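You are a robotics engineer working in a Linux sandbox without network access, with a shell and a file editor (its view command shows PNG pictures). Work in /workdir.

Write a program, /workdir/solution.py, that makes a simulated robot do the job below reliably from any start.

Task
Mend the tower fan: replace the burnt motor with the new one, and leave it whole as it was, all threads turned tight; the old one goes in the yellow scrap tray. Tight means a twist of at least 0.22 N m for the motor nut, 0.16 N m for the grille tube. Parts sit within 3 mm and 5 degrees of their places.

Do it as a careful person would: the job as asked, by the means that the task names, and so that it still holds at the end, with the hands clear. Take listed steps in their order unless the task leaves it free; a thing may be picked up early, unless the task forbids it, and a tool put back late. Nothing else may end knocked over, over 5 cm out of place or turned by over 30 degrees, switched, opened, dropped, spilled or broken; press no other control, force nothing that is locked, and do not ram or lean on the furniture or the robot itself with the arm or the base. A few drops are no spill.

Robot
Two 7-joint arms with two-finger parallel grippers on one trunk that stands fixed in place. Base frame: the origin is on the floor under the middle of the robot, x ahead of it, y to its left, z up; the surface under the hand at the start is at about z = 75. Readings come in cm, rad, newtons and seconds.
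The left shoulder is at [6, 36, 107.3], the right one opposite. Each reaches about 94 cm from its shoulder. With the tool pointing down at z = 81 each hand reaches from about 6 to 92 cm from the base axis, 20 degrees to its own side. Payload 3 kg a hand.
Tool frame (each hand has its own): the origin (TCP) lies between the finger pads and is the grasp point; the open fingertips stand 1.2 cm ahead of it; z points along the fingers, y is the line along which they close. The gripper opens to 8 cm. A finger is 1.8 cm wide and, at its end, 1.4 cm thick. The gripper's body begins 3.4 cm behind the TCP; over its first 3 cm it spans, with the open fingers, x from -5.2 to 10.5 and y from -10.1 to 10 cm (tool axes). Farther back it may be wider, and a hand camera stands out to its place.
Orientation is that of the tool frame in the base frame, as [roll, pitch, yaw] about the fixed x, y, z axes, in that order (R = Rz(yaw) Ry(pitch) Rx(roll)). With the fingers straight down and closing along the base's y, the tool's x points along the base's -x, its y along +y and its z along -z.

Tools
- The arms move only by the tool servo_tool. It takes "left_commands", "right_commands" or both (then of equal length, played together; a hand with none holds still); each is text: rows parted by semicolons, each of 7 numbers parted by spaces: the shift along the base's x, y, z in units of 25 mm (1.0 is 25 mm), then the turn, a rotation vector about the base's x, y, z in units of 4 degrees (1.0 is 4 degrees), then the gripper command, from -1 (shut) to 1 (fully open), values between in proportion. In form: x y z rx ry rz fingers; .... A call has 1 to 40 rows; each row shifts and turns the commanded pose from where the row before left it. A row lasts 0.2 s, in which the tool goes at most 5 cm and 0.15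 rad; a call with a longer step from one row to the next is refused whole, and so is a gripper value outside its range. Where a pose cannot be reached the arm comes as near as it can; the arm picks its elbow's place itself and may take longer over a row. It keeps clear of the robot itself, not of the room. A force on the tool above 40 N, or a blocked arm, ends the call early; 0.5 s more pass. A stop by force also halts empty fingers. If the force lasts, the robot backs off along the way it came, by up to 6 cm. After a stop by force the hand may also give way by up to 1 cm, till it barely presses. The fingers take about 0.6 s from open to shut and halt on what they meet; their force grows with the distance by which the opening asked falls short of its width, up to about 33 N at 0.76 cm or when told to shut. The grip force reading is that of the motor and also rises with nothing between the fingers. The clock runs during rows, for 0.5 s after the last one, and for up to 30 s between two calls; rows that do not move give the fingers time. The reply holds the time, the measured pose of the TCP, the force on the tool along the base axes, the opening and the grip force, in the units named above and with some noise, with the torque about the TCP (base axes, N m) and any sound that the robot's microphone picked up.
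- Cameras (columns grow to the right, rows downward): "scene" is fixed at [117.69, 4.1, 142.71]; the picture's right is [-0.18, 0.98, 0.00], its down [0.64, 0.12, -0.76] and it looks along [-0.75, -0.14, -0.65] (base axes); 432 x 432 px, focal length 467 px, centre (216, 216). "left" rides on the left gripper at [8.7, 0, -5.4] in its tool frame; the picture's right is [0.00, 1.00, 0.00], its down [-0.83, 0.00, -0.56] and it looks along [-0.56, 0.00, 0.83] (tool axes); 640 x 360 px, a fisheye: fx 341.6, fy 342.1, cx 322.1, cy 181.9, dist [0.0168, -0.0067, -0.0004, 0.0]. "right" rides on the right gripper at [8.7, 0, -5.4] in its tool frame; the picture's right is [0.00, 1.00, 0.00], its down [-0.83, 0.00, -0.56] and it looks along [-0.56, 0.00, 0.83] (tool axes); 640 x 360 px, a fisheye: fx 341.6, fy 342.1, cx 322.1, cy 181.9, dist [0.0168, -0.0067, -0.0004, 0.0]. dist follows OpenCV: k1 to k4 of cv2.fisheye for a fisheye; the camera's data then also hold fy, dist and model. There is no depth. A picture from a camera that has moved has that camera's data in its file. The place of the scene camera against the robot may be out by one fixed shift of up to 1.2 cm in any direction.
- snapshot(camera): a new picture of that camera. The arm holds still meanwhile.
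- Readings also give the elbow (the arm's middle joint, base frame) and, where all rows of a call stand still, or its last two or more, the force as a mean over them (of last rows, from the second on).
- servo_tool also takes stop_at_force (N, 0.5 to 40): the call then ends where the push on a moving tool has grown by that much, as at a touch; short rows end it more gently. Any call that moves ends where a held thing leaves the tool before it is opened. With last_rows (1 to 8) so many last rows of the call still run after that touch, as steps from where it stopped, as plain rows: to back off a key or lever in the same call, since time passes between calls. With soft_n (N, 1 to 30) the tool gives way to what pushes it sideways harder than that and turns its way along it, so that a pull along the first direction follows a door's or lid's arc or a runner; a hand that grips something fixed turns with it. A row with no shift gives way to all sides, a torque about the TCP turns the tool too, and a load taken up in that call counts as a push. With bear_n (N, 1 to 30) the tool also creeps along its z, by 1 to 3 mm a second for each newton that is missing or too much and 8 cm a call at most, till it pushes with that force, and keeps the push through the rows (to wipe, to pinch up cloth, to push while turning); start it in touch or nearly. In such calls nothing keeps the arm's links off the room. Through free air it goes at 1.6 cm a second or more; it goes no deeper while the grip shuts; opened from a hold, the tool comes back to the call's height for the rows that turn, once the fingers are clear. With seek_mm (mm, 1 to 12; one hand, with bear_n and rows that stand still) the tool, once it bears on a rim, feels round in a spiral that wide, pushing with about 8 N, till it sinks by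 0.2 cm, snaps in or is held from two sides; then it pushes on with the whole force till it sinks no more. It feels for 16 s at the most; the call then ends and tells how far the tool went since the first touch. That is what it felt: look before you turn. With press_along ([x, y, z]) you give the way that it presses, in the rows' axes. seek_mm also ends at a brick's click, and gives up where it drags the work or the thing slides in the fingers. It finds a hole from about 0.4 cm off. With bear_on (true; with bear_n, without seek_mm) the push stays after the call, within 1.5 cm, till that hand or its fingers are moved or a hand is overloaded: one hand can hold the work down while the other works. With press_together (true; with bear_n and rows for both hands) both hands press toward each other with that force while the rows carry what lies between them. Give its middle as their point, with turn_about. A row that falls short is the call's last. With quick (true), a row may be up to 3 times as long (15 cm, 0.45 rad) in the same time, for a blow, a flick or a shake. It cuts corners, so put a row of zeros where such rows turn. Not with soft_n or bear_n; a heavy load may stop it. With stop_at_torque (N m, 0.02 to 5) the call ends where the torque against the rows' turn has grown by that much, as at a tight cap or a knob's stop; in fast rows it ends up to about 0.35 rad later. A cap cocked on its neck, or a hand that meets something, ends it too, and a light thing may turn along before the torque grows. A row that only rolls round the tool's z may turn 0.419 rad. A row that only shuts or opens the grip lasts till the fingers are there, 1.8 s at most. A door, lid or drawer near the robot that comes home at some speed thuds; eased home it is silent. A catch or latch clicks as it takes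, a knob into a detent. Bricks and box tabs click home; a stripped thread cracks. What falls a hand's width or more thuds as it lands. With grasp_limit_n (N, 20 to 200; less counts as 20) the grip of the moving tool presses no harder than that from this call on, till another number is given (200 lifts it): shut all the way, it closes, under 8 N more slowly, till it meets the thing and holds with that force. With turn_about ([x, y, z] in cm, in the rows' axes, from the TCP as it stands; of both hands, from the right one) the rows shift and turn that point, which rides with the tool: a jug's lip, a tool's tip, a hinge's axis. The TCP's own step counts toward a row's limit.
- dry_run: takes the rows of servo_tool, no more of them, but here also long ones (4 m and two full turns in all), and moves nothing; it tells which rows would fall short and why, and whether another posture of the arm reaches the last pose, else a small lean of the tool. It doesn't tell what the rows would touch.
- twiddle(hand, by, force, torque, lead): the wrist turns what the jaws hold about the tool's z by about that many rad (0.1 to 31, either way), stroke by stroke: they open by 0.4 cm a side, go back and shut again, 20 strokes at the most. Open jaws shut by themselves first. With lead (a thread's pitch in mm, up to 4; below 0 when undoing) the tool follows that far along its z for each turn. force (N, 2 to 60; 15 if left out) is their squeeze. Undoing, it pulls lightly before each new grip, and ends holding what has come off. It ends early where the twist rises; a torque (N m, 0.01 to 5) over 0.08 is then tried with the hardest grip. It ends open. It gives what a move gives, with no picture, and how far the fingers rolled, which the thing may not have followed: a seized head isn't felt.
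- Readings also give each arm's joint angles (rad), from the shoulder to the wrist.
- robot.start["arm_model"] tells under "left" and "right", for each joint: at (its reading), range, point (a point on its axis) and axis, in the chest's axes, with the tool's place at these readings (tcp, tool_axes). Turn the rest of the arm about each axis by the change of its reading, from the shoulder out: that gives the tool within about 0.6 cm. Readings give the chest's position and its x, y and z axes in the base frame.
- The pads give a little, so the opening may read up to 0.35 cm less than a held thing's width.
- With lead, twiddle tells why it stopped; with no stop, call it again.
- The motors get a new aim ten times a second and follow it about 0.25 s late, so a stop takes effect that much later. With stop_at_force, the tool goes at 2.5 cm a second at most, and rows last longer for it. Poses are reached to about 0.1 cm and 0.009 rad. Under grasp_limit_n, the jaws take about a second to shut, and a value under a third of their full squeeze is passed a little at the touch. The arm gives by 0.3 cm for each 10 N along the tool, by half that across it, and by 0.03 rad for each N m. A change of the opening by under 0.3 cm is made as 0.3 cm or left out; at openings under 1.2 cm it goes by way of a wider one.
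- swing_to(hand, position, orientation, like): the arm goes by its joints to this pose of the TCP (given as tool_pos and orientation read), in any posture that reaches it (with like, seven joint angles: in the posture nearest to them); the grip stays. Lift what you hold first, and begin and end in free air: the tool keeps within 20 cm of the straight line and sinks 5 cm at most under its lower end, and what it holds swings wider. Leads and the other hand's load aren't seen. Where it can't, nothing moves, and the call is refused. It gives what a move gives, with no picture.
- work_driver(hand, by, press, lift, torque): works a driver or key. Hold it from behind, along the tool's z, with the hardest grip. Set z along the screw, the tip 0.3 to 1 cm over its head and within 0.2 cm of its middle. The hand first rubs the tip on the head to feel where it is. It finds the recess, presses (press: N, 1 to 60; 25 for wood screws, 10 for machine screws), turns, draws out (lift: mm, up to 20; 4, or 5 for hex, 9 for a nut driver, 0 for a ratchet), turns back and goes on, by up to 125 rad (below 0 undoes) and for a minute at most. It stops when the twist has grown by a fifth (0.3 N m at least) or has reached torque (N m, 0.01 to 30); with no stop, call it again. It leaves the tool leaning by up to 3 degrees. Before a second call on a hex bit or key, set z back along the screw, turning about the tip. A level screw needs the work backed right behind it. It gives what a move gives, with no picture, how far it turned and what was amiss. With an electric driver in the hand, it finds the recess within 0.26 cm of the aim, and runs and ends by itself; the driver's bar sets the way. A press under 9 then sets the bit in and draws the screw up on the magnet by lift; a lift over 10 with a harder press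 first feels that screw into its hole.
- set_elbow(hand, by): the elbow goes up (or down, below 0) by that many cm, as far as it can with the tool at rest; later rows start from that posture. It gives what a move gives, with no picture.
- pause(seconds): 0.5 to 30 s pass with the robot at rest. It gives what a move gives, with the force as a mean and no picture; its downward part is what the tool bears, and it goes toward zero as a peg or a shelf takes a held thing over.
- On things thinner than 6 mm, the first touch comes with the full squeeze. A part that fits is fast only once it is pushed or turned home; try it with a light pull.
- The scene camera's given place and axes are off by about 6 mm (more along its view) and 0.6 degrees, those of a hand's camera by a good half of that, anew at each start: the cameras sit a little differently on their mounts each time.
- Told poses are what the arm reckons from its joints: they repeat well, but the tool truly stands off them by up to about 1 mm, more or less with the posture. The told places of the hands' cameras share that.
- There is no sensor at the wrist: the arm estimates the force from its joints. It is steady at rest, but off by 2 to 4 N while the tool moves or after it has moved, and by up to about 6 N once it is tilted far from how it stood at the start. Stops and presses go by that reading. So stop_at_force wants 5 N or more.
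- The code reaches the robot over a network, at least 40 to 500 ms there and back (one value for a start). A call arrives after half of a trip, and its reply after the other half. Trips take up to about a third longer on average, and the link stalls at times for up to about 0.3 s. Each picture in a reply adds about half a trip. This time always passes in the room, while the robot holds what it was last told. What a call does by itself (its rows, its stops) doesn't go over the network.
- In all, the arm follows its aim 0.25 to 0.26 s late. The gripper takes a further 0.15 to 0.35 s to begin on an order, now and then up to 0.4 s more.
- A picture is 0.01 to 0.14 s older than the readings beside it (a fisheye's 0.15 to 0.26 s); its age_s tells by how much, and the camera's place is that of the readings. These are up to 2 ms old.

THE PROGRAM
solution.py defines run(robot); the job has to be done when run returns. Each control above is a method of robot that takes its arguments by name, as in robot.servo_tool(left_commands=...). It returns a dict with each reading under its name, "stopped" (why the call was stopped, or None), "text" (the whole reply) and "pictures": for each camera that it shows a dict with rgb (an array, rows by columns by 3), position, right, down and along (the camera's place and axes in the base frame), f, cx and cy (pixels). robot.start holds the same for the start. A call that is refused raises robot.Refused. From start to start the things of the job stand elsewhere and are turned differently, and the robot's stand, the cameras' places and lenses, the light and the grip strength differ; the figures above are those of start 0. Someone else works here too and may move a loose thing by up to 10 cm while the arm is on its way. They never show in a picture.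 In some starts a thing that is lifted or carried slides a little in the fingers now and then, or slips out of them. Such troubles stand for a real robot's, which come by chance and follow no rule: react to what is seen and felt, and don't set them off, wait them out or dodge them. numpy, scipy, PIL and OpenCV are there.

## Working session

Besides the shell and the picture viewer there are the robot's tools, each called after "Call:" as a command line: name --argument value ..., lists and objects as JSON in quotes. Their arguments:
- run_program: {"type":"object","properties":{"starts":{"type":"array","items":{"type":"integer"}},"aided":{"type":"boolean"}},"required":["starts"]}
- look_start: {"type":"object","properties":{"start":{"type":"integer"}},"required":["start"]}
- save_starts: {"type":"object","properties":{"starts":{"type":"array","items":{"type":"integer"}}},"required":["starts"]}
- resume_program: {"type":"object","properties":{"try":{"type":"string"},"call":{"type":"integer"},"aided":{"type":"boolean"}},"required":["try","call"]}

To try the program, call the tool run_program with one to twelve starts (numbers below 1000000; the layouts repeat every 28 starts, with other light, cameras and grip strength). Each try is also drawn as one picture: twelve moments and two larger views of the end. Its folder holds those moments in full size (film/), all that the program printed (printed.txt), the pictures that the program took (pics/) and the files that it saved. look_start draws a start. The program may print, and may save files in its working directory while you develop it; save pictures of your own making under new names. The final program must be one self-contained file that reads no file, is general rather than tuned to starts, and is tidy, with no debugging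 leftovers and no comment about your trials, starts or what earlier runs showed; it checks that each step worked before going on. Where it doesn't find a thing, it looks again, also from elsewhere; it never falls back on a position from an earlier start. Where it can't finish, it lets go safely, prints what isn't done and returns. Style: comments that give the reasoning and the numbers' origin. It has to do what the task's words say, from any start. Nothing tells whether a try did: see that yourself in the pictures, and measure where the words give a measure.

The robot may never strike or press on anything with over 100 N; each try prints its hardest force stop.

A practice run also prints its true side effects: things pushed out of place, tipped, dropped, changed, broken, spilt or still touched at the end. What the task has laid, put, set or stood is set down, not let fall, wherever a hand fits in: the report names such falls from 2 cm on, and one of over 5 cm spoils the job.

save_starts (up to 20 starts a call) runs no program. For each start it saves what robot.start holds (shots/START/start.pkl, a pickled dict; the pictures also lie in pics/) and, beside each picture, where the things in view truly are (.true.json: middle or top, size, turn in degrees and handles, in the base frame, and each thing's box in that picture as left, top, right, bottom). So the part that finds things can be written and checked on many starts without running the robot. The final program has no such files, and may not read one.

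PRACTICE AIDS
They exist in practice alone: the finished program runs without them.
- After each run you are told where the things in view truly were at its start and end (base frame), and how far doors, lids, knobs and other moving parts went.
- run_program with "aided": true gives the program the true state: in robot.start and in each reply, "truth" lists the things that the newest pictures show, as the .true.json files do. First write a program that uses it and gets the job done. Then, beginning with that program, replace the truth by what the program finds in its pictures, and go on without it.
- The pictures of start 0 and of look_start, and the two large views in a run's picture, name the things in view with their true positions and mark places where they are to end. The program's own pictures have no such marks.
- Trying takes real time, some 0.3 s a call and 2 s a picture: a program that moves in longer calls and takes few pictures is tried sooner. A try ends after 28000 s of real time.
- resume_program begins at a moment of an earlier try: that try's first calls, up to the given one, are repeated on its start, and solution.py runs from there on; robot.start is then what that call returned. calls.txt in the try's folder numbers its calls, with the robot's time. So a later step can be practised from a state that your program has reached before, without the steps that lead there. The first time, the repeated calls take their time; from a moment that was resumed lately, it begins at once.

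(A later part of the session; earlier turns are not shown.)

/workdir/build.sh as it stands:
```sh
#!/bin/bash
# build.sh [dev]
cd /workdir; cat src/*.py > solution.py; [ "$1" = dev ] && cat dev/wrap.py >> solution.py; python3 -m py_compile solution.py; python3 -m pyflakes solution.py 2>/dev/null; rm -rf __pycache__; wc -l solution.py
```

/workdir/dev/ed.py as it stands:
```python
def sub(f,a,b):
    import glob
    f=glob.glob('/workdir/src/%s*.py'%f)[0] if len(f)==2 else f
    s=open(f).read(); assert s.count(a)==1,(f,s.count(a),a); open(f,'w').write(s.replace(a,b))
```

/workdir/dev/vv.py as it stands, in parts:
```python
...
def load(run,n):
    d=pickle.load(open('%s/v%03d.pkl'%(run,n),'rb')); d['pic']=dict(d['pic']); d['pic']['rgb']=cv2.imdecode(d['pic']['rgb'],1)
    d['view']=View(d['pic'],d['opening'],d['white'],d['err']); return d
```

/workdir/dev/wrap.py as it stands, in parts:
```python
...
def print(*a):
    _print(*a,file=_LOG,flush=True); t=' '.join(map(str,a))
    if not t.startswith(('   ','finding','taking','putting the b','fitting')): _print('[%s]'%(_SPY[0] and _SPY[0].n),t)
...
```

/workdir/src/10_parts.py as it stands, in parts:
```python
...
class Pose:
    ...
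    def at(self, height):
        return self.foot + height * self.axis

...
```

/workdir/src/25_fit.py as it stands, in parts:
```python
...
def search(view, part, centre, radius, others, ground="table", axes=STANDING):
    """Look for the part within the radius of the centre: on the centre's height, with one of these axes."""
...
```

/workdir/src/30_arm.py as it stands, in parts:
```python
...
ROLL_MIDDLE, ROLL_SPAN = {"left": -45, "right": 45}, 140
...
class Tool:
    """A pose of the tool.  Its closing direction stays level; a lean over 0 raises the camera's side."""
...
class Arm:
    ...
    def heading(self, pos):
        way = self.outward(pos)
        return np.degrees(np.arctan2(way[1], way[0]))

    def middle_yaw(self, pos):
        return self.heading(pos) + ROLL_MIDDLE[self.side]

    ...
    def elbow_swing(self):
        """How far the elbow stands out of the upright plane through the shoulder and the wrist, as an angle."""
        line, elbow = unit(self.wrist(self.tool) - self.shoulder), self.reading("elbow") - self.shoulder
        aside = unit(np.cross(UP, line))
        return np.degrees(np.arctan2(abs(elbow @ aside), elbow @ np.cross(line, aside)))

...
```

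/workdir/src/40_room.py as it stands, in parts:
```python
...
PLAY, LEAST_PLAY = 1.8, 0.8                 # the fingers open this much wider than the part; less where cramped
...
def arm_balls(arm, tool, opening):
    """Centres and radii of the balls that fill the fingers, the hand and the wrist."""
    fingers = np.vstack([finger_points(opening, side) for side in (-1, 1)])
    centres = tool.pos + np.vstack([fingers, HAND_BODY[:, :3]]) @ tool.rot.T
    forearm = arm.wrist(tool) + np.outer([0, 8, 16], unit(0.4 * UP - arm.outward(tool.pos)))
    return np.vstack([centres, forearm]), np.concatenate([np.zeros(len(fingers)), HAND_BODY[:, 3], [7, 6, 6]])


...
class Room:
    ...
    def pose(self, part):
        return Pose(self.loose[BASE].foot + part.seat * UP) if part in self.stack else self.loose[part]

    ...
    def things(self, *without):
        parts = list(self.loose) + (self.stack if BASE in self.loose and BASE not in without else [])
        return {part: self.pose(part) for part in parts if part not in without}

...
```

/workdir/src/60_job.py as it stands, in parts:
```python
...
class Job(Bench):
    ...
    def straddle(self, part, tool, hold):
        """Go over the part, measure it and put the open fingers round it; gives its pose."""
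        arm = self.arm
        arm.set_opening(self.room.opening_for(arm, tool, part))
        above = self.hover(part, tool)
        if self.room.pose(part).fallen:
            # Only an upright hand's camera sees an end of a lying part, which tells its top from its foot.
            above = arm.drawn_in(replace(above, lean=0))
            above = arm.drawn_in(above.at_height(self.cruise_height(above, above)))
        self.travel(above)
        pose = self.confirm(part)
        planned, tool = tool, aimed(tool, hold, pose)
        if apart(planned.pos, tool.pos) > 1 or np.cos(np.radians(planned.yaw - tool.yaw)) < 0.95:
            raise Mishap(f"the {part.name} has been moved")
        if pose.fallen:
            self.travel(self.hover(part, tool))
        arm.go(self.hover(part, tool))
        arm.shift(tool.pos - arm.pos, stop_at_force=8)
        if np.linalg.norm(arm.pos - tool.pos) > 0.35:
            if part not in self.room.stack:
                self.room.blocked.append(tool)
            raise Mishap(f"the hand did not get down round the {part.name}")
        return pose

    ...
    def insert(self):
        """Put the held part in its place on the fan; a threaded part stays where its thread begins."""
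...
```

View /workdir/v/a.png

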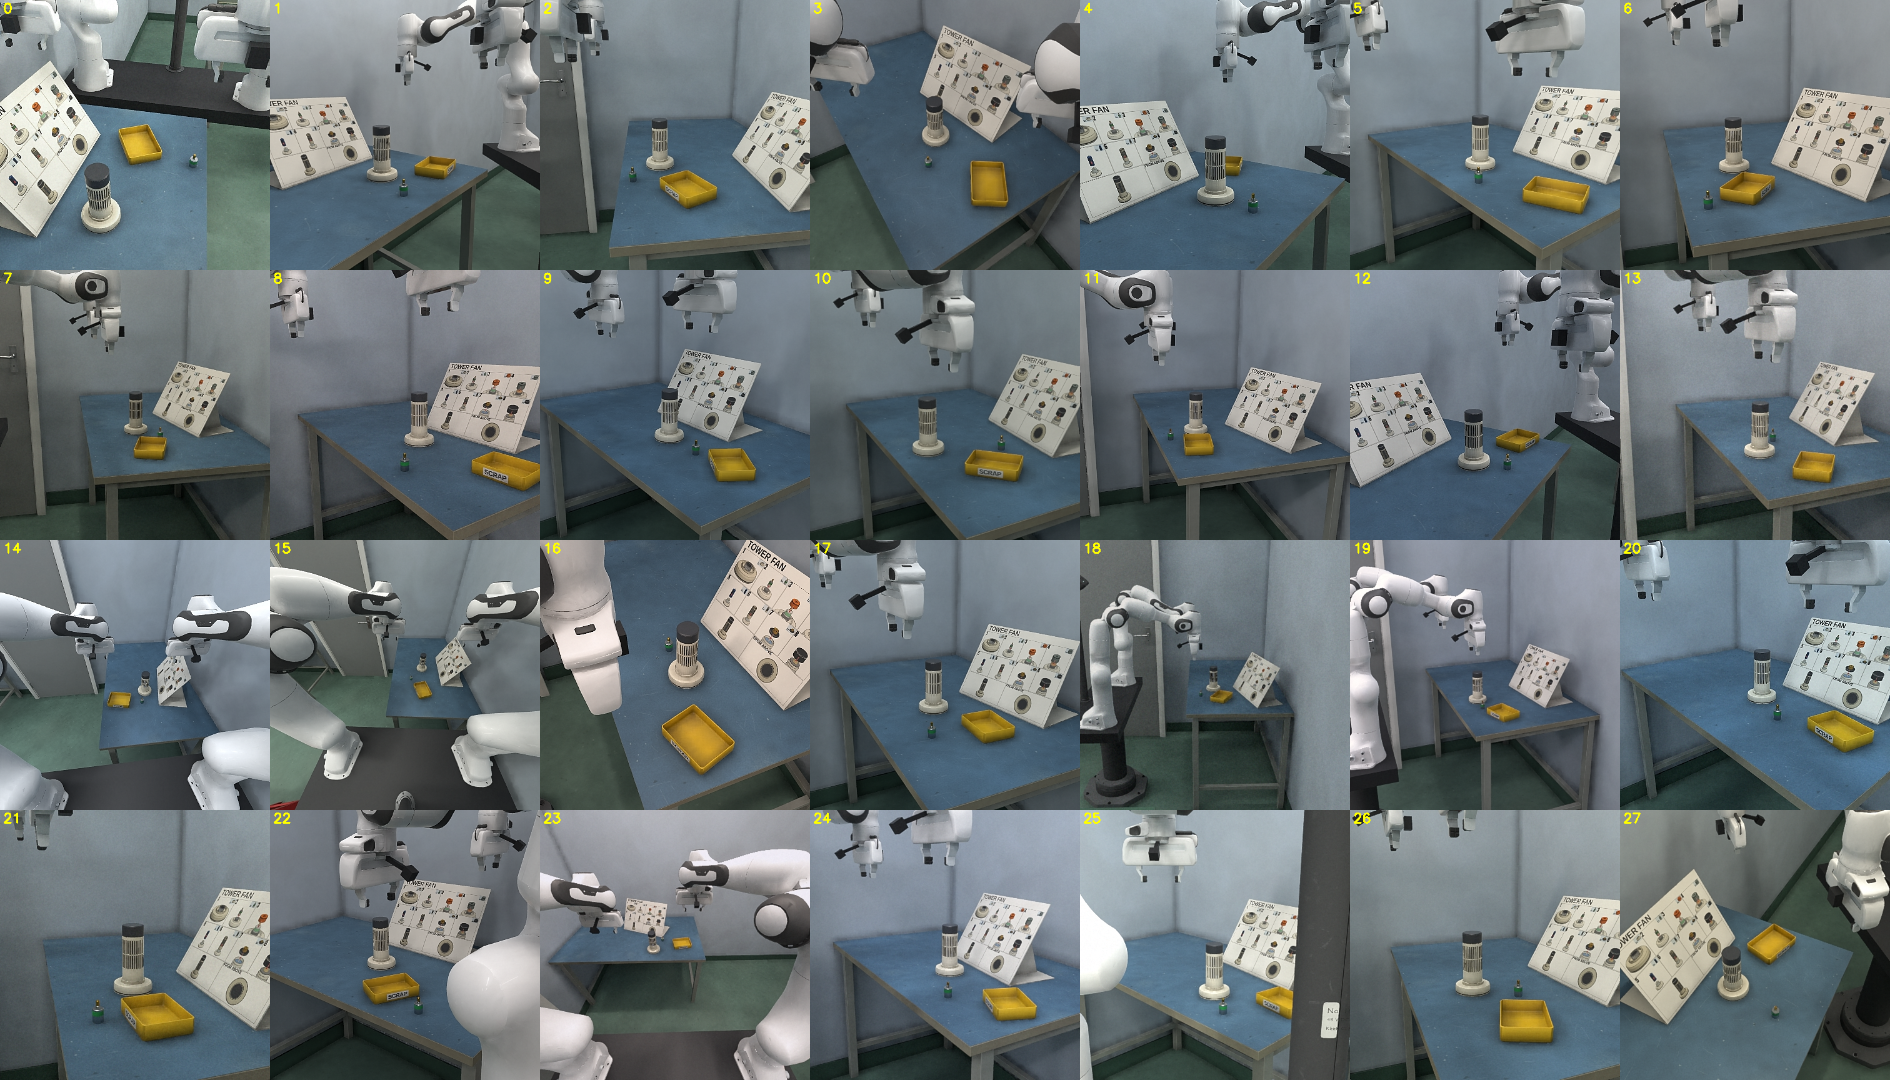

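```bash
cd /workdir && head -30 runs/044_start126/log.txt | sed -E 's/ +/ /g; s/\[ /[/g; s/ \]/]/g; s/stop_at_force/saf/; s/d\[0\. 0\. 0\.\] //' | cut -c1-200; ls shots | tr '\n' ' '; ls -d runs/*_start{0,14,15,22,28,42,43,50,56,70,71,78,84,98,99,106,112} 2>/dev/null| tr '\n' ' '; grep -h "calibrated" runs/0[234]*_start{0,14,15,22,28,42,43,50,56,70,71,78,84,98,99,106,112,126,127,134}/log.txt -A4 2>/dev/null | grep "sight base"
```

```text
finding the fan, the new motor and the tray
 #1 6s(4) l n11 d[1.27 24.46 3.9] t-10 -> [41.97 29.94 114.36] y-9.3 l0.0 F[1.9 -0.3 2.3] T[-0.11 0.31 0.17] w7.99 E[-4 42 138] 
 #2 14s(7) r n37 d[13.63 11.49 -5.44] t200 -> [62.48 -15.97 107.99] y-160.4 l0.0 F[0.6 -0.8 0.4] T[-0.01 0.04 0.08] w7.99 E[18 -32 137] 
 #3 look 
 #4 20s(5) r n21 d[0.16 0.59 -8.09] t-90 -> [62.62 -15.41 99.86] y110.3 l-0.2 F[-0.1 -0.8 0.5] T[0.16 0. -0.18] w7.99 E[20 -31 136] 
 #5 look 
 #6 25s(4) r n21 d[-0.02 -0.33 8.04] t-91 -> [62.63 -15.65 107.85] y19.8 l0.2 F[0.7 -0.4 -0.6] T[0.06 0.04 -0.12] w7.99 E[18 -31 137] 
 #7 look 
 #8 30s(4) r n21 d[-0.37 -0.06 -7.95] t-90 -> [62.2 -15.67 99.9] y-70.3 l0.2 F[0.2 1.3 1.] T[-0.02 -0.05 0.06] w7.99 E[20 -29 136] 
 #9 look 
 calibrated right [-0.01 0.05 -0.13 -0.07 -0.33 0.02] 
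taking off the grille tube
 #10 32s(1) r n1 t0 -> [62.2 -15.67 99.91] y-70.3 l0.2 F[0.1 1.4 1.1] T[-0.02 -0.05 0.06] w7.49 E[20 -29 136] 
 #11 35s(2) r n7 d[0.25 0.12 -3.91] t15 -> [62.39 -15.59 95.98] y-55.4 l-0.2 F[1.3 -0.6 -0.5] T[-0.04 -0.1 0.01] w7.49 E[21 -29 135] 
 #12 look 
 sight base [62.43 -15.52 75.] e0.97 c0.97 
 sight grille tube [62.45 -15.55 77.61] e0.98 c0.98 
 #13 36s(1) r n3 d[0.06 0.04 0.02] t0 -> [62.46 -15.54 96.01] y-54.9 l-0.2 F[2.1 -0.6 -0.9] T[-0.01 -0.06 -0.01] w7.49 E[21 -29 135] 
 #14 40s(3) r n11 d[-0.01 -0.01 -4.6] t0 -> [62.48 -15.49 91.44] y-54.9 l-0.2 F[2. -0.9 1.2] T[0.15 -0.03 0.06] w7.49 E[23 -28 134] saf=8 
 #15 40s(1) r n1 t0 -> [62.49 -15.5 91.45] y-54.9 l-0.2 F[2.1 -0.9 1.2] T[0.15 -0.02 0.05] w7.49 E[23 -28 134] 
 #16 42s(1) r n3 d[0. 0. 0.5] t33 -> [62.52 -15.54 91.89] y-21.2 l-0.1 F[2. -0.5 1.4] T[0.17 0.2 0.09] w7.49 E[23 -29 134] 
 #17 46s(4) r n16 d[-0.09 0.02 -2.93] t0 -> [62.37 -15.54 89.53] y-21.6 l-0.2 F[-1.1 0.8 2.5] T[-0.2 -0.23 0.06] w7.49 E[24 -28 134] saf=6 stopped in row 14 (right hand): FORCE
 #18 47s(5) r n1 t0 -> [62.37 -15.55 89.53] y-21.6 l-0.2 F[-1. 0.8 2.1] T[-0.21 -0.22 0.06] w5.54 E[24 -28 134] heard: pop
 #19 49s(8) r n6 t0 -> [62.39 -15.54 89.53] y-21.6 l-0.1 F[-7.2 -1.5 18.5] T[-0.32 0.01 0.07] w5.54 E[24 -28 133] bear_n=18 
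 #20 54s(22) r n19 t226 -> [62.53 -15.52 89.7] y-155.2 l-0.2 F[-2.9 -2.5 18.9] T[-0.11 0.17 0.11] w5.54 E[27 -36 132] bear_n=18 heard: snap
 #21 56s(5) r n1 t0 -> [62.54 -15.53 89.72] y-155.2 l-0.2 F[-0.3 0.9 2.7] T[-0.2 -0.11 0.08] w7.45 E[27 -36 133] 
 #22 59s(3) r n12 d[0. 0. 1.67] t-226 -> [62.38 -15.46 90.46] y-22.0 l-0.1 F[1.5 -0.6 1.4] T[0.08 0.01 -0.05] w7.45 E[24 -29 134] 
 #23 61s(2) r n8 d[0.05 -0.06 -1.31] t0 -> [62.46 -15.52 89.71] y-21.4 l-0.1 F[-0.2 0.6 2.] T[-0.06 -0.13 -0.07] w7.45 E[24 -29 134] saf=6 stopped in row 6 (right hand): FORCE
 #24 62s(5) r n1 t0 -> [62.39 -15.55 89.71] y-21.4 l-0.1 F[-1.1 1.6 0.5] T[0.09 -0.04 -0.03] w5.58 E[24 -29 134] 
 #25 66s(15) r n13 t226 -> [62.56 -15.53 89.88] y-154.8 l-0.2 F[-0.6 2.1 11.1] T[0. 0.22 -0.04] w5.58 E[27 -36 132] bear_n=10 
0 1 10 11 12 13 14 15 16 17 18 19 2 20 21 22 23 24 25 26 27 28 29 3 30 31 32 33 34 35 36 37 38 39 4 5 6 7 8 9 runs/003_start0 runs/024_start0 runs/028_start14 runs/029_start56 runs/029_start71 runs/029_start78 runs/032_start84 runs/033_start0 runs/034_start0 runs/035_start0 runs/035_start14 runs/036_start0 runs/037_start0 runs/038_start0 runs/038_start15 runs/038_start22 runs/039_start0 runs/040_start0 runs/041_start112 runs/042_start0       sight base [ 77.78 -12.87  75.  ] e0.94 c0.88 
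```

```bash
cd /workdir && cat dev/vv.py; ls shots/14 shots/14/pics; python3 - <<'E'
import json,glob
for f in glob.glob('shots/14/pics/*.true.json'):
    print(f,json.load(open(f)))
E
```

```text
import sys,pickle; sys.path.insert(0,'dev')
from core import *
def load(run,n):
    d=pickle.load(open('%s/v%03d.pkl'%(run,n),'rb')); d['pic']=dict(d['pic']); d['pic']['rgb']=cv2.imdecode(d['pic']['rgb'],1)
    d['view']=View(d['pic'],d['opening'],d['white'],d['err']); return d
shots/14:
pics
start.pkl

shots/14/pics:
000_left.json
000_left.png
000_left.true.json
000_right.json
000_right.png
000_right.true.json
000_scene.json
000_scene.png
000_scene.true.json
shots/14/pics/000_scene.true.json {'time_s': 0.0, 'things': [{'name': 'tower fan base', 'centre': [62.5, -15.6, 77.0], 'size': [10.4, 10.4, 4.0], 'yaw': 170.0, 'tilt': 0, 'foot_top_z': [75.0, 79.0], 'box': [221, 233, 242, 250]}, {'name': 'new motor', 'centre': [52.1, -12.0, 77.4], 'size': [2.4, 2.4, 4.8], 'yaw': 75.0, 'tilt': 0, 'foot_top_z': [75.0, 79.8], 'box': [224, 252, 230, 262]}, {'name': 'blower drum', 'centre': [62.5, -15.6, 86.5], 'size': [4.1, 4.1, 10.3], 'yaw': 170.0, 'tilt': 0, 'foot_top_z': [81.4, 91.7]}, {'name': 'grille tube', 'centre': [62.5, -15.6, 84.2], 'size': [5.7, 5.7, 13.2], 'yaw': 170.0, 'tilt': 0, 'foot_top_z': [77.6, 90.8], 'box': [226, 219, 239, 242]}, {'name': 'top cap', 'centre': [62.5, -15.6, 91.5], 'size': [5.8, 5.8, 2.9], 'yaw': 170.0, 'tilt': 0, 'foot_top_z': [90.0, 92.9], 'box': [226, 210, 240, 223]}, {'name': 'yellow scrap tray', 'top': [54.8, 3.7, 75.4], 'size': [13.8, 9.8], 'yaw': -102.0}, {'name': 'yellow scrap tray', 'centre': [54.8, 3.7, 76.7], 'size': [15.0, 11.0, 3.5], 'yaw': -102.0, 'tilt': 0, 'foot_top_z': [75.0, 78.5], 'box': [172, 243, 210, 269]}, {'name': 'tower fan leaflet',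 'centre': [67.0, -36.7, 88.3], 'size': [42.0, 19.3, 26.5], 'yaw': 169.0, 'tilt': 0, 'foot_top_z': [75.0, 101.5], 'box': [251, 185, 306, 268]}]}
shots/14/pics/000_right.true.json {'time_s': 0.0, 'things': [{'name': 'tower fan base', 'centre': [62.5, -15.6, 77.0], 'size': [10.4, 10.4, 4.0], 'yaw': 170.0, 'tilt': 0, 'foot_top_z': [75.0, 79.0], 'box': [394, 124, 462, 191]}, {'name': 'new motor', 'centre': [52.1, -12.0, 77.4], 'size': [2.4, 2.4, 4.8], 'yaw': 75.0, 'tilt': 0, 'foot_top_z': [75.0, 79.8], 'box': [452, 83, 476, 109]}, {'name': 'blower drum', 'centre': [62.5, -15.6, 86.5], 'size': [4.1, 4.1, 10.3], 'yaw': 170.0, 'tilt': 0, 'foot_top_z': [81.4, 91.7], 'box': [427, 166, 454, 201]}, {'name': 'grille tube', 'centre': [62.5, -15.6, 84.2], 'size': [5.7, 5.7, 13.2], 'yaw': 170.0, 'tilt': 0, 'foot_top_z': [77.6, 90.8], 'box': [413, 148, 476, 222]}, {'name': 'top cap', 'centre': [62.5, -15.6, 91.5], 'size': [5.8, 5.8, 2.9], 'yaw': 170.0, 'tilt': 0, 'foot_top_z': [90.0, 92.9], 'box': [433, 199, 488, 253]}, {'name': 'yellow scrap tray', 'top': [54.8, 3.7, 75.4], 'size': [13.8, 9.8], 'yaw': -102.0}, {'name': 'yellow scrap tray', 'centre': [54.8, 3.7, 76.7], 'size': [15.0, 11.0, 3.5], 'yaw': -102.0, 'tilt': 0, 'foot_top_z': [75.0, 78.5], 'box': [492, 68, 601, 165]}, {'name': 'tower fan leaflet', 'centre': [67.0, -36.7, 88.3], 'size': [42.0, 19.3, 26.5], 'yaw': 169.0, 'tilt': 0, 'foot_top_z': [75.0, 101.5], 'box': [214, 34, 385, 395]}]}
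shots/14/pics/000_left.true.json {'time_s': 0.0, 'things': [{'name': 'tower fan base', 'centre': [62.5, -15.6, 77.0], 'size': [10.4, 10.4, 4.0], 'yaw': 170.0, 'tilt': 0, 'foot_top_z': [75.0, 79.0], 'box': [63, 38, 144, 128]}, {'name': 'new motor', 'centre': [52.1, -12.0, 77.4], 'size': [2.4, 2.4, 4.8], 'yaw': 75.0, 'tilt': 0, 'foot_top_z': [75.0, 79.8], 'box': [88, -9, 124, 20]}, {'name': 'blower drum', 'centre': [62.5, -15.6, 86.5], 'size': [4.1, 4.1, 10.3], 'yaw': 170.0, 'tilt': 0, 'foot_top_z': [81.4, 91.7], 'box': [49, 88, 93, 128]}, {'name': 'grille tube', 'centre': [62.5, -15.6, 84.2], 'size': [5.7, 5.7, 13.2], 'yaw': 170.0, 'tilt': 0, 'foot_top_z': [77.6, 90.8], 'box': [22, 66, 114, 155]}, {'name': 'top cap', 'centre': [62.5, -15.6, 91.5], 'size': [5.8, 5.8, 2.9], 'yaw': 170.0, 'tilt': 0, 'foot_top_z': [90.0, 92.9], 'box': [-1, 104, 59, 173]}, {'name': 'yellow scrap tray', 'top': [54.8, 3.7, 75.4], 'size': [13.8, 9.8], 'yaw': -102.0}, {'name': 'yellow scrap tray', 'centre': [54.8, 3.7, 76.7], 'size': [15.0, 11.0, 3.5], 'yaw': -102.0, 'tilt': 0, 'foot_top_z': [75.0, 78.5], 'box': [148, -58, 308, 78]}, {'name': 'tower fan leaflet', 'centre': [67.0, -36.7, 88.3], 'size': [42.0, 19.3, 26.5], 'yaw': 169.0, 'tilt': 0, 'foot_top_z': [75.0, 101.5], 'box': [-56, -58, 118, 368]}]}
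```

```bash
cd /workdir && grep -E " t-?[0-9]{3} " runs/044_start126/log.txt | sed -E 's/ +/ /g; s/\[ /[/g; s/ \]/]/g; s/ F\[.*\] w/ w/; s/d\[0\. 0\. 0\.\] //' | cut -c1-120; python3 - <<'E'
import json,glob,numpy as np
for s in range(28):
    t={}
    for f in glob.glob('shots/%d/pics/*.true.json'%s):
        for x in json.load(open(f))['things']: t[x['name']]=x
    b,l=t['tower fan base'],t['tower fan leaflet']
    print(s,b['centre'][:2],'leaflet',l['centre'][:2],l['yaw'])
E
python3 - <<'E'
import pickle
s=pickle.load(open('/workdir/shots/14/start.pkl','rb'))
for j in zip(*[s['arm_model']['right'][k] for k in ('at','range','point','axis')]): print(j)
print(s['arm_model']['right']['tcp'],s['arm_model']['right']['tool_axes'])
E
```

```text
 #2 14s(7) r n37 d[13.63 11.49 -5.44] t200 -> [62.48 -15.97 107.99] y-160.4 l0.0 w7.99 E[18 -32 137] 
 #20 54s(22) r n19 t226 -> [62.53 -15.52 89.7] y-155.2 l-0.2 w5.54 E[27 -36 132] bear_n=18 heard: snap
 #22 59s(3) r n12 d[0. 0. 1.67] t-226 -> [62.38 -15.46 90.46] y-22.0 l-0.1 w7.45 E[24 -29 134] 
 #25 66s(15) r n13 t226 -> [62.56 -15.53 89.88] y-154.8 l-0.2 w5.58 E[27 -36 132] bear_n=10 
 #27 71s(3) r n12 d[0. 0. 1.15] t-227 -> [62.4 -15.66 90.52] y-22.0 l-0.1 w7.49 E[24 -30 134] 
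 #30 78s(18) r n13 t227 -> [62.51 -15.54 90.07] y-154.8 l-0.3 w5.58 E[27 -37 132] bear_n=10 
 #32 83s(4) r n12 d[0. 0. 1.15] t-227 -> [62.44 -15.5 90.74] y-21.9 l0.0 w7.49 E[24 -30 134] 
 #35 91s(18) r n13 t226 -> [62.58 -15.46 90.11] y-155.1 l-0.0 w5.62 E[27 -37 132] bear_n=10 
 #40 104s(6) r n35 d[0.12 -0.01 -0.07] t-185 -> [62.43 -15.53 96.09] y20.0 l-0.1 w7.52 E[22 -32 135] 
 #81 180s(15) r n21 t247 -> [62.58 -15.52 80.68] y-155.2 l0.3 w4.43 E[32 -41 126] bear_n=18 
 #83 185s(3) r n13 d[0. 0. 1.67] t-247 -> [62.43 -15.57 81.46] y-42.6 l0.1 w6.19 E[28 -28 130] 
 #86 192s(11) r n14 t247 -> [62.57 -15.5 80.83] y-154.9 l0.3 w4.36 E[32 -41 126] bear_n=10 
 #88 197s(3) r n13 d[0. 0. 1.15] t-247 -> [62.5 -15.5 81.54] y-42.5 l-0.1 w6.16 E[28 -28 130] 
 #91 204s(7) r n14 t247 -> [62.59 -15.5 80.96] y-155.0 l0.1 w4.39 E[32 -41 126] bear_n=10 
 #93 210s(2) r n13 d[0. 0. 1.15] t-247 -> [62.48 -15.45 81.64] y-42.8 l-0.1 w6.19 E[28 -28 130] 
 #96 217s(8) r n14 t247 -> [62.56 -15.49 81.03] y-155.0 l0.0 w4.46 E[32 -41 126] bear_n=10 
 #98 222s(3) r n13 d[0. 0. 1.15] t-247 -> [62.47 -15.54 81.73] y-42.5 l0.1 w6.16 E[28 -28 130] 
 #101 230s(7) r n14 t247 -> [62.6 -15.44 81.16] y-155.1 l0.2 w4.46 E[32 -40 126] bear_n=10 
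 #106 243s(4) r n35 d[0.18 -0.04 -0.13] t-185 -> [62.7 -15.46 85.5] y20.1 l-0.3 w6.16 E[27 -32 132] 
 #222 447s(2) r n10 d[0. 0. 0.5] t184 -> [62.52 -16.02 81.8] y-165.0 l0.5 w6.19 E[33 -44 124] the right forearm leant on
 #223 448s(1) r n40 d[-19.75 -13.33 32.22] t-178 -> [62.33 -15.84 82.15] y-164.7 l0.5 w6.19 E[32 -44 125] the right fore
0 [74.4, -12.4] leaflet [61.6, -33.8] 173.0
(0.02723, [-2.86234, 2.86234], [6.0, -36.0, 0.0], [0.0, 0.0, 1.0])
(-0.47298, [-1.72788, 1.72788], [6.0, -36.0, 0.0], [-0.0272, 0.9996, 0.0])
(0.07226, [-2.86234, 2.86234], [-8.39, -36.39, 28.13], [-0.4554, -0.0124, 0.8902])
(2.38185, [0.10472, 3.03687], [-1.08, -35.6, 31.88], [-0.0914, 0.9953, -0.0329])
(0.03403, [-2.86234, 2.86234], [37.73, -32.2, 26.89], [0.9401, 0.0753, -0.3324])
(1.23238, [-0.57596, 3.12414], [37.73, -32.2, 26.89], [-0.0801, 0.9968, -0.0008])
(0.08081, [-3.64774, 2.07694], [46.49, -31.5, 16.19], [-0.0004, -0.0008, -1.0])
[46.49, -31.51, 6.19] [[-1.0, 0.0006, 0.0004], [0.0006, 1.0, -0.0008], [-0.0004, -0.0008, -1.0]]Traceback (most recent call last):
  File "<stdin>", line 6, in <module>
KeyError: 'tower fan leaflet'
```

```bash
cd /workdir && python3 - <<'E'
import sys; sys.path.insert(0,'dev')
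from ed import sub
sub('60','''        centre = self.room.pose(part).at(part.turning_grip)
        yaws = self.fitter.middle_yaw(centre) + np.arange(-120, 141, 10)
        balls = (arm_balls(self.fitter, Tool(centre, yaw), part.width + PLAY) for yaw in yaws)
''','''        arm, centre = self.fitter, self.room.pose(part).at(part.turning_grip)
        yaws = arm.middle_yaw(centre) + np.arange(-ROLL_SPAN, ROLL_SPAN + 1, 10)
        # To turn much farther from straight out, the arm swings its elbow outward, where a wall may be.
        yaws = yaws[np.abs(yaws - arm.heading(centre)) < 140]
        balls = (arm_balls(arm, Tool(centre, yaw), part.width + PLAY) for yaw in yaws)
''')
sub('30','''        if self.elbow_swing() > 55:
            # Only dodging the other arm swings it so far.  Left out there, it would sweep into things.
''','''        if self.elbow_swing() > 55 or "blocked" in str(self.reply.get("stopped")):
            # Dodging the other arm swings the elbow so far out that it would sweep into things.
''')
E
./build.sh dev; python3 -c "
import pickle; s=pickle.load(open('shots/14/start.pkl','rb')); print(list(s))"
```

```text
1921 solution.py
['stopped', 'text', 'time', 'left_tool_pos', 'left_orientation', 'left_ft_force', 'left_ft_torque', 'left_grip_width', 'left_gripper_force', 'left_joint angles', 'left_elbow', 'right_tool_pos', 'right_orientation', 'right_ft_force', 'right_ft_torque', 'right_grip_width', 'right_gripper_force', 'right_joint angles', 'right_elbow', 'chest position', 'chest axes', 'head pan, tilt', 'pictures', 'arm_model']
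```

```bash
cd /workdir && sed -i 's/str(self.reply.get("stopped"))/str(self.reply["stopped"])/' src/30_arm.py && ./build.sh dev
```

```text
1921 solution.py
```

Call:
run_program --starts '[140,154,155,162,160,136,137,138,139,141,142,143]'

```text
start 140: the program ran to its end; ended at 789 s after 332 calls; force stops 0; side effects: none; picture: runs/045_start140/film.png
truly, at the start (base frame, cm): tower fan base middle [74.4, -12.4, 77.0], turned 161.0 degrees; new motor middle [50.3, 11.0, 77.4], turned 161.0 degrees; blower drum middle [74.4, -12.4, 86.5], turned 161.0 degrees; grille tube middle [74.4, -12.4, 84.2], turned 161.0 degrees; top cap middle [74.4, -12.4, 91.5], turned 161.0 degrees; yellow scrap tray top [45.3, -7.2, 75.4], turned -153.0 degrees; tower fan leaflet middle [61.6, -33.8, 88.3], turned 173.0 degrees
truly, at the end (base frame, cm): tower fan base middle [74.4, -12.4, 77.0], turned 153.0 degrees; new motor middle [74.4, -12.4, 80.0], turned 109.0 degrees; blower drum middle [74.4, -12.4, 86.5], turned 154.0 degrees; grille tube middle [74.4, -12.4, 84.2], turned -11.0 degrees; top cap middle [74.4, -12.4, 91.5], turned -11.0 degrees; burnt motor middle [44.9, -7.1, 77.8], turned -119.0 degrees; yellow scrap tray top [45.3, -7.2, 75.4], turned -153.0 degrees; tower fan leaflet middle [61.6, -33.8, 88.3], turned 173.0 degrees; yellow scrap tray middle [45.3, -7.2, 76.7], turned -153.0 degrees
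[331] The fan is mended.
[332] REAL 1192 s, cpu 21 s, calls 332, pics 59

start 154: the program ran to its end; ended at 610 s after 332 calls; force stops 0; side effects: none; picture: runs/045_start154/film.png
truly, at the start (base frame, cm): tower fan base middle [62.5, -15.6, 77.0], turned 171.0 degrees; new motor middle [52.1, -12.0, 77.4], turned 75.0 degrees; blower drum middle [62.5, -15.6, 86.5], turned 171.0 degrees; grille tube middle [62.5, -15.6, 84.2], turned 171.0 degrees; top cap middle [62.5, -15.6, 91.5], turned 171.0 degrees; yellow scrap tray top [54.8, 3.7, 75.4], turned -102.0 degrees; tower fan leaflet middle [67.0, -36.7, 88.3], turned 169.0 degrees; yellow scrap tray middle [54.8, 3.7, 76.7], turned -102.0 degrees
truly, at the end (base frame, cm): tower fan base middle [62.7, -15.4, 77.0], turned 159.0 degrees; new motor middle [62.7, -15.3, 80.0], turned 55.0 degrees; blower drum middle [62.6, -15.4, 86.5], turned 165.0 degrees; grille tube middle [62.7, -15.4, 84.2], turned -4.0 degrees; top cap middle [62.7, -15.4, 91.5], turned -4.0 degrees; burnt motor middle [55.1, 3.4, 77.8], turned 162.0 degrees; yellow scrap tray top [54.8, 3.7, 75.4], turned -102.0 degrees; tower fan leaflet middle [67.0, -36.7, 88.3], turned 169.0 degrees
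[331] The fan is mended.
[332] REAL 975 s, cpu 18 s, calls 332, pics 59

start 155: the program ran to its end; ended at 709 s after 332 calls; force stops 0; side effects: none; picture: runs/045_start155/film.png
truly, at the start (base frame, cm): tower fan base middle [75.0, -14.1, 77.0], turned -120.0 degrees; new motor middle [59.6, -3.0, 77.4], turned -131.0 degrees; blower drum middle [75.0, -14.1, 86.5], turned -120.0 degrees; grille tube middle [75.0, -14.1, 84.2], turned -120.0 degrees; top cap middle [75.0, -14.1, 91.5], turned -120.0 degrees; yellow scrap tray top [46.5, -12.4, 75.4], turned -163.0 degrees; tower fan leaflet middle [73.2, -40.3, 88.3], turned 178.0 degrees; yellow scrap tray middle [46.5, -12.4, 76.7], turned -163.0 degrees
truly, at the end (base frame, cm): tower fan base middle [75.3, -14.3, 77.0], turned -133.0 degrees; new motor middle [75.3, -14.3, 80.0], turned 171.0 degrees; blower drum middle [75.3, -14.3, 86.5], turned -126.0 degrees; grille tube middle [75.3, -14.3, 84.2], turned 70.0 degrees; top cap middle [75.3, -14.3, 91.5], turned 69.0 degrees; burnt motor middle [46.5, -11.9, 77.8], turned -45.0 degrees; yellow scrap tray top [46.5, -12.4, 75.4], turned -163.0 degrees; yellow scrap tray middle [46.5, -12.4, 76.7], turned -163.0 degrees
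[331] The fan is mended.
[332] REAL 1122 s, cpu 21 s, calls 332, pics 59

start 162: the program ran to its end; ended at 807 s after 355 calls; force stops 0; side effects: none; picture: runs/045_start162/film.png
truly, at the start (base frame, cm): tower fan base middle [77.8, -13.0, 77.0], turned -123.0 degrees; new motor middle [46.0, 6.7, 77.4], turned -112.0 degrees; blower drum middle [77.8, -13.0, 86.5], turned -123.0 degrees; grille tube middle [77.8, -13.0, 84.2], turned -123.0 degrees; top cap middle [77.8, -13.0, 91.5], turned -123.0 degrees; yellow scrap tray top [60.2, 2.2, 75.4], turned -117.0 degrees; tower fan leaflet middle [72.9, -41.2, 88.3], turned 178.0 degrees; yellow scrap tray middle [60.2, 2.2, 76.7], turned -117.0 degrees
truly, at the end (base frame, cm): tower fan base middle [78.4, -12.9, 77.0], turned -127.0 degrees; new motor middle [78.4, -12.8, 80.0], turned -147.0 degrees; blower drum middle [78.4, -12.9, 86.5], turned -128.0 degrees; grille tube middle [78.4, -12.9, 84.2], turned 30.0 degrees; top cap middle [78.4, -12.9, 91.5], turned 29.0 degrees; burnt motor middle [60.3, 1.8, 77.8], turned -149.0 degrees; yellow scrap tray top [60.2, 2.2, 75.4], turned -117.0 degrees
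[199] again: the motor nut has been moved
[354] The fan is mended.
[355] REAL 1166 s, cpu 20 s, calls 355, pics 65

start 160: the program ran to its end; ended at 708 s after 355 calls; force stops 0; side effects: none; picture: runs/045_start160/film.png
truly, at the start (base frame, cm): tower fan base middle [82.5, 29.3, 77.0], turned -5.0 degrees; new motor middle [75.5, 14.1, 77.4], turned -64.0 degrees; blower drum middle [82.5, 29.3, 86.5], turned -5.0 degrees; grille tube middle [82.5, 29.3, 84.2], turned -5.0 degrees; top cap middle [82.5, 29.3, 91.5], turned -5.0 degrees; yellow scrap tray top [81.6, -4.1, 75.4], turned -101.0 degrees
truly, at the end (base frame, cm): tower fan base middle [83.1, 28.6, 77.0], turned -25.0 degrees; blower drum middle [83.1, 28.6, 86.5], turned -18.0 degrees; grille tube middle [83.1, 28.6, 84.2], turned 174.0 degrees; top cap middle [83.1, 28.6, 91.5], turned 174.0 degrees; burnt motor middle [79.6, -3.3, 77.8], turned -15.0 degrees; yellow scrap tray top [81.6, -4.1, 75.4], turned -101.0 degrees
[354] The fan is mended.
[355] REAL 1083 s, cpu 20 s, calls 355, pics 64

start 136: the program ran to its end; ended at 657 s after 351 calls; force stops 0; side effects: none; picture: runs/045_start136/film.png
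truly, at the start (base frame, cm): tower fan base middle [78.9, 27.6, 77.0], turned -159.0 degrees; new motor middle [65.8, 7.2, 77.4], turned 14.0 degrees; blower drum middle [78.9, 27.6, 86.5], turned -159.0 degrees; grille tube middle [78.9, 27.6, 84.2], turned -159.0 degrees; top cap middle [78.9, 27.6, 91.5], turned -159.0 degrees; yellow scrap tray top [75.6, -9.1, 75.4], turned -111.0 degrees; yellow scrap tray middle [75.6, -9.1, 76.7], turned -111.0 degrees
truly, at the end (base frame, cm): tower fan base middle [79.7, 28.4, 77.0], turned -155.0 degrees; blower drum middle [79.7, 28.4, 86.5], turned -149.0 degrees; grille tube middle [79.7, 28.4, 84.2], turned 16.0 degrees; top cap middle [79.7, 28.4, 91.5], turned 16.0 degrees; burnt motor middle [73.8, -8.3, 77.8], turned 118.0 degrees; yellow scrap tray top [75.7, -9.1, 75.4], turned -111.0 degrees
[350] The fan is mended.
[351] REAL 1005 s, cpu 18 s, calls 351, pics 64

start 137: the program ran to its end; ended at 745 s after 379 calls; force stops 0; side effects: none; picture: runs/045_start137/film.png
truly, at the start (base frame, cm): tower fan base middle [70.6, 11.0, 77.0], turned -162.0 degrees; new motor middle [55.8, 8.1, 77.4], turned 84.0 degrees; blower drum middle [70.6, 11.0, 86.5], turned -162.0 degrees; grille tube middle [70.6, 11.0, 84.2], turned -162.0 degrees; top cap middle [70.6, 11.0, 91.5], turned -162.0 degrees; yellow scrap tray top [60.8, -11.0, 75.4], turned -144.0 degrees; yellow scrap tray middle [60.8, -11.0, 76.7], turned -144.0 degrees
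truly, at the end (base frame, cm): tower fan base middle [70.5, 11.1, 77.0], turned -172.0 degrees; blower drum middle [70.5, 11.1, 86.5], turned -169.0 degrees; grille tube middle [70.5, 11.1, 84.2], turned -46.0 degrees; top cap middle [70.5, 11.1, 91.5], turned -46.0 degrees; burnt motor middle [60.9, -11.3, 77.8], turned 178.0 degrees; yellow scrap tray top [60.8, -11.0, 75.4], turned -144.0 degrees
[165] again: it slipped out of the fingers
[191] SET ELBOW [30.69, 42.82, 127.6]
[378] The fan is mended.
[379] REAL 1116 s, cpu 30 s, calls 379, pics 70

start 138: the program ran to its end; ended at 654 s after 354 calls; force stops 0; side effects: none; picture: runs/045_start138/film.png
truly, at the start (base frame, cm): tower fan base middle [73.2, 24.9, 77.0], turned -33.0 degrees; new motor middle [84.0, 16.1, 77.4], turned 167.0 degrees; blower drum middle [73.2, 24.9, 86.5], turned -33.0 degrees; grille tube middle [73.2, 24.9, 84.2], turned -33.0 degrees; top cap middle [73.2, 24.9, 91.5], turned -33.0 degrees; yellow scrap tray top [76.8, -1.5, 75.4], turned -114.0 degrees
truly, at the end (base frame, cm): tower fan base middle [73.2, 24.2, 77.0], turned -43.0 degrees; blower drum middle [73.1, 24.2, 86.5], turned -40.0 degrees; grille tube middle [73.2, 24.2, 84.2], turned 98.0 degrees; top cap middle [73.2, 24.2, 91.5], turned 95.0 degrees; burnt motor middle [75.4, -1.1, 77.8], turned -52.0 degrees; yellow scrap tray top [76.8, -1.5, 75.4], turned -114.0 degrees
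[353] The fan is mended.
[354] REAL 1012 s, cpu 19 s, calls 354, pics 63

start 139: the program ran to its end; ended at 651 s after 343 calls; force stops 0; side effects: none; picture: runs/045_start139/film.png
truly, at the start (base frame, cm): tower fan base middle [73.2, 9.6, 77.0], turned -147.0 degrees; new motor middle [63.5, 23.6, 77.4], turned 55.0 degrees; blower drum middle [73.2, 9.6, 86.5], turned -147.0 degrees; grille tube middle [73.2, 9.6, 84.2], turned -147.0 degrees; top cap middle [73.2, 9.6, 91.5], turned -147.0 degrees; yellow scrap tray top [54.9, -4.7, 75.4], turned -151.0 degrees; yellow scrap tray middle [54.9, -4.7, 76.7], turned -151.0 degrees
truly, at the end (base frame, cm): tower fan base middle [74.0, 10.7, 77.0], turned -153.0 degrees; blower drum middle [74.0, 10.7, 86.5], turned -152.0 degrees; grille tube middle [74.0, 10.7, 84.2], turned 15.0 degrees; top cap middle [74.0, 10.7, 91.5], turned 13.0 degrees; burnt motor middle [54.7, -4.1, 77.8], turned -153.0 degrees; yellow scrap tray top [54.9, -4.7, 75.4], turned -151.0 degrees
[202] again: the motor nut has been moved
[342] The fan is mended.
[343] REAL 1050 s, cpu 19 s, calls 343, pics 61

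start 141: the program ran to its end; ended at 718 s after 338 calls; force stops 0; side effects: none; picture: runs/045_start141/film.png
truly, at the start (base frame, cm): tower fan base middle [74.3, 4.8, 77.0], turned -137.0 degrees; new motor middle [68.3, 20.1, 77.4], turned -168.0 degrees; blower drum middle [74.3, 4.8, 86.5], turned -137.0 degrees; grille tube middle [74.3, 4.8, 84.2], turned -137.0 degrees; top cap middle [74.3, 4.8, 91.5], turned -137.0 degrees; yellow scrap tray top [54.6, 0.3, 75.4], turned -122.0 degrees; yellow scrap tray middle [54.6, 0.3, 76.7], turned -122.0 degrees
truly, at the end (base frame, cm): tower fan base middle [74.3, 4.8, 77.0], turned -148.0 degrees; blower drum middle [74.2, 4.8, 86.5], turned -143.0 degrees; grille tube middle [74.3, 4.8, 84.2], turned 16.0 degrees; top cap middle [74.3, 4.8, 91.5], turned 15.0 degrees; burnt motor middle [54.8, 0.1, 77.8], turned -149.0 degrees; yellow scrap tray top [54.6, 0.3, 75.4], turned -122.0 degrees
[337] The fan is mended.
[338] REAL 1134 s, cpu 19 s, calls 338, pics 61

start 142: the program ran to its end; ended at 760 s after 360 calls; force stops 0; side effects: none; picture: runs/045_start142/film.png
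truly, at the start (base frame, cm): tower fan base middle [73.9, 12.1, 77.0], turned -81.0 degrees; new motor middle [64.0, 0.3, 77.4], turned 99.0 degrees; blower drum middle [73.9, 12.1, 86.5], turned -81.0 degrees; grille tube middle [73.9, 12.1, 84.2], turned -81.0 degrees; top cap middle [73.9, 12.1, 91.5], turned -81.0 degrees; yellow scrap tray top [80.3, -10.0, 75.4], turned -64.0 degrees
truly, at the end (base frame, cm): tower fan base middle [74.4, 12.1, 77.0], turned -87.0 degrees; blower drum middle [74.4, 12.1, 86.5], turned -84.0 degrees; grille tube middle [74.4, 12.1, 84.2], turned 45.0 degrees; top cap middle [74.4, 12.1, 91.5], turned 45.0 degrees; burnt motor middle [79.5, -10.4, 77.8], turned -128.0 degrees; yellow scrap tray top [80.3, -10.0, 75.4], turned -64.0 degrees
[359] The fan is mended.
[360] REAL 1098 s, cpu 21 s, calls 360, pics 68

start 143: the program ran to its end; ended at 705 s after 337 calls; force stops 0; side effects: none; picture: runs/045_start143/film.png
truly, at the start (base frame, cm): tower fan base middle [77.0, 13.6, 77.0], turned -151.0 degrees; new motor middle [63.4, 12.8, 77.4], turned 68.0 degrees; blower drum middle [77.0, 13.6, 86.5], turned -151.0 degrees; grille tube middle [77.0, 13.6, 84.2], turned -151.0 degrees; top cap middle [77.0, 13.6, 91.5], turned -151.0 degrees; yellow scrap tray top [59.5, -8.2, 75.4], turned -170.0 degrees; yellow scrap tray middle [59.5, -8.2, 76.7], turned -170.0 degrees
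truly, at the end (base frame, cm): tower fan base middle [77.4, 12.9, 77.0], turned -166.0 degrees; blower drum middle [77.3, 12.9, 86.5], turned -158.0 degrees; grille tube middle [77.4, 12.9, 84.2], turned -16.0 degrees; top cap middle [77.4, 12.9, 91.5], turned -16.0 degrees; burnt motor middle [59.6, -8.6, 77.8], turned 158.0 degrees; yellow scrap tray top [59.5, -8.2, 75.4], turned -170.0 degrees
[336] The fan is mended.
[337] REAL 1067 s, cpu 18 s, calls 337, pics 60
```

```bash
cd /workdir; cat > dev/tw2.py <<'E'
import re,sys,glob,numpy as np
# final twists (less the free-running offset) per run
for f in sorted(sum([glob.glob('runs/%s/log.txt'%a) for a in sys.argv[1:]],[])):
    sec=''; D={}; ey=0
    for l in open(f):
        if not l.startswith(('   ','again','SET')): sec=l.strip()
        m=re.search(r' t(-?\d+) -> \[(.*?)\].*F\[(.*?)\] T\[(.*?)\] w(\S+) (?:E\[.*?\] )?bear_n=(\d+)',l)
        if m and sec.startswith('fit') and ('nut' in sec or 'tube' in sec) and m.group(6) in('14','18'):
            D.setdefault(sec[-4:],[]).append((int(m.group(1)),float(m.group(4).split()[2]),np.hypot(*map(float,m.group(3).split()[:2]))))
    out=f[5:18]
    for k,v in D.items():
        w=[x[1] for x in v if x[0]==-5]; fr=[x[1] for x in v if x[0]!=-5]; o=np.mean(fr[:-1])
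        out+=' | %s end %.2f then %s'%(k,fr[-1]-o,' '.join('%.2f'%(x-o) for x in w))
    print(out)
E
python3 dev/tw2.py '045*'; for r in 140 154 155 162; do grep " r n" runs/045_start$r/log.txt | grep -o "E\[.*\]" | sed 's/E\[ *//; s/\].*//' | awk '{if($2<m)m=$2}END{print m}'; done
```

```text
045_start136/ |  nut end 0.20 then 0.36 0.37 0.54 | tube end 0.24 then 0.44 0.62
045_start137/ |  nut end 0.33 then 0.25 0.58 | tube end 0.24 then 0.61 0.64
045_start138/ |  nut end 0.28 then 0.30 0.02 0.28 0.26 0.47 0.71 | tube end 0.30 then 0.35 0.51
045_start139/ |  nut end 0.33 then 0.48 0.49 | tube end 0.18 then 0.12 0.50 0.57
045_start140/ |  nut end 0.42 then 0.50 0.46 | tube end 0.29 then 0.72 0.63
045_start141/ |  nut end 0.50 then 0.18 0.15 0.55 0.51 | tube end 0.08 then 0.36 0.46
045_start142/ |  nut end 0.26 then 0.36 0.56 | tube end 0.26 then 0.65 0.46
045_start143/ |  nut end 0.22 then 0.17 0.16 0.38 0.43 0.43 | tube end 0.28 then 0.30 0.57
045_start154/ |  nut end 0.28 then 0.53 0.51 | tube end 0.31 then 0.79 0.47
045_start155/ |  nut end 0.49 then 0.44 0.44 | tube end 0.24 then 0.62 0.68
045_start160/ |  nut end 0.38 then 0.43 0.40 | tube end 0.27 then 0.28 0.23 0.61
045_start162/ |  nut end 0.37 then 0.16 0.61 | tube end 0.13 then 0.48 0.38
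-40
-40
-40
-40
```

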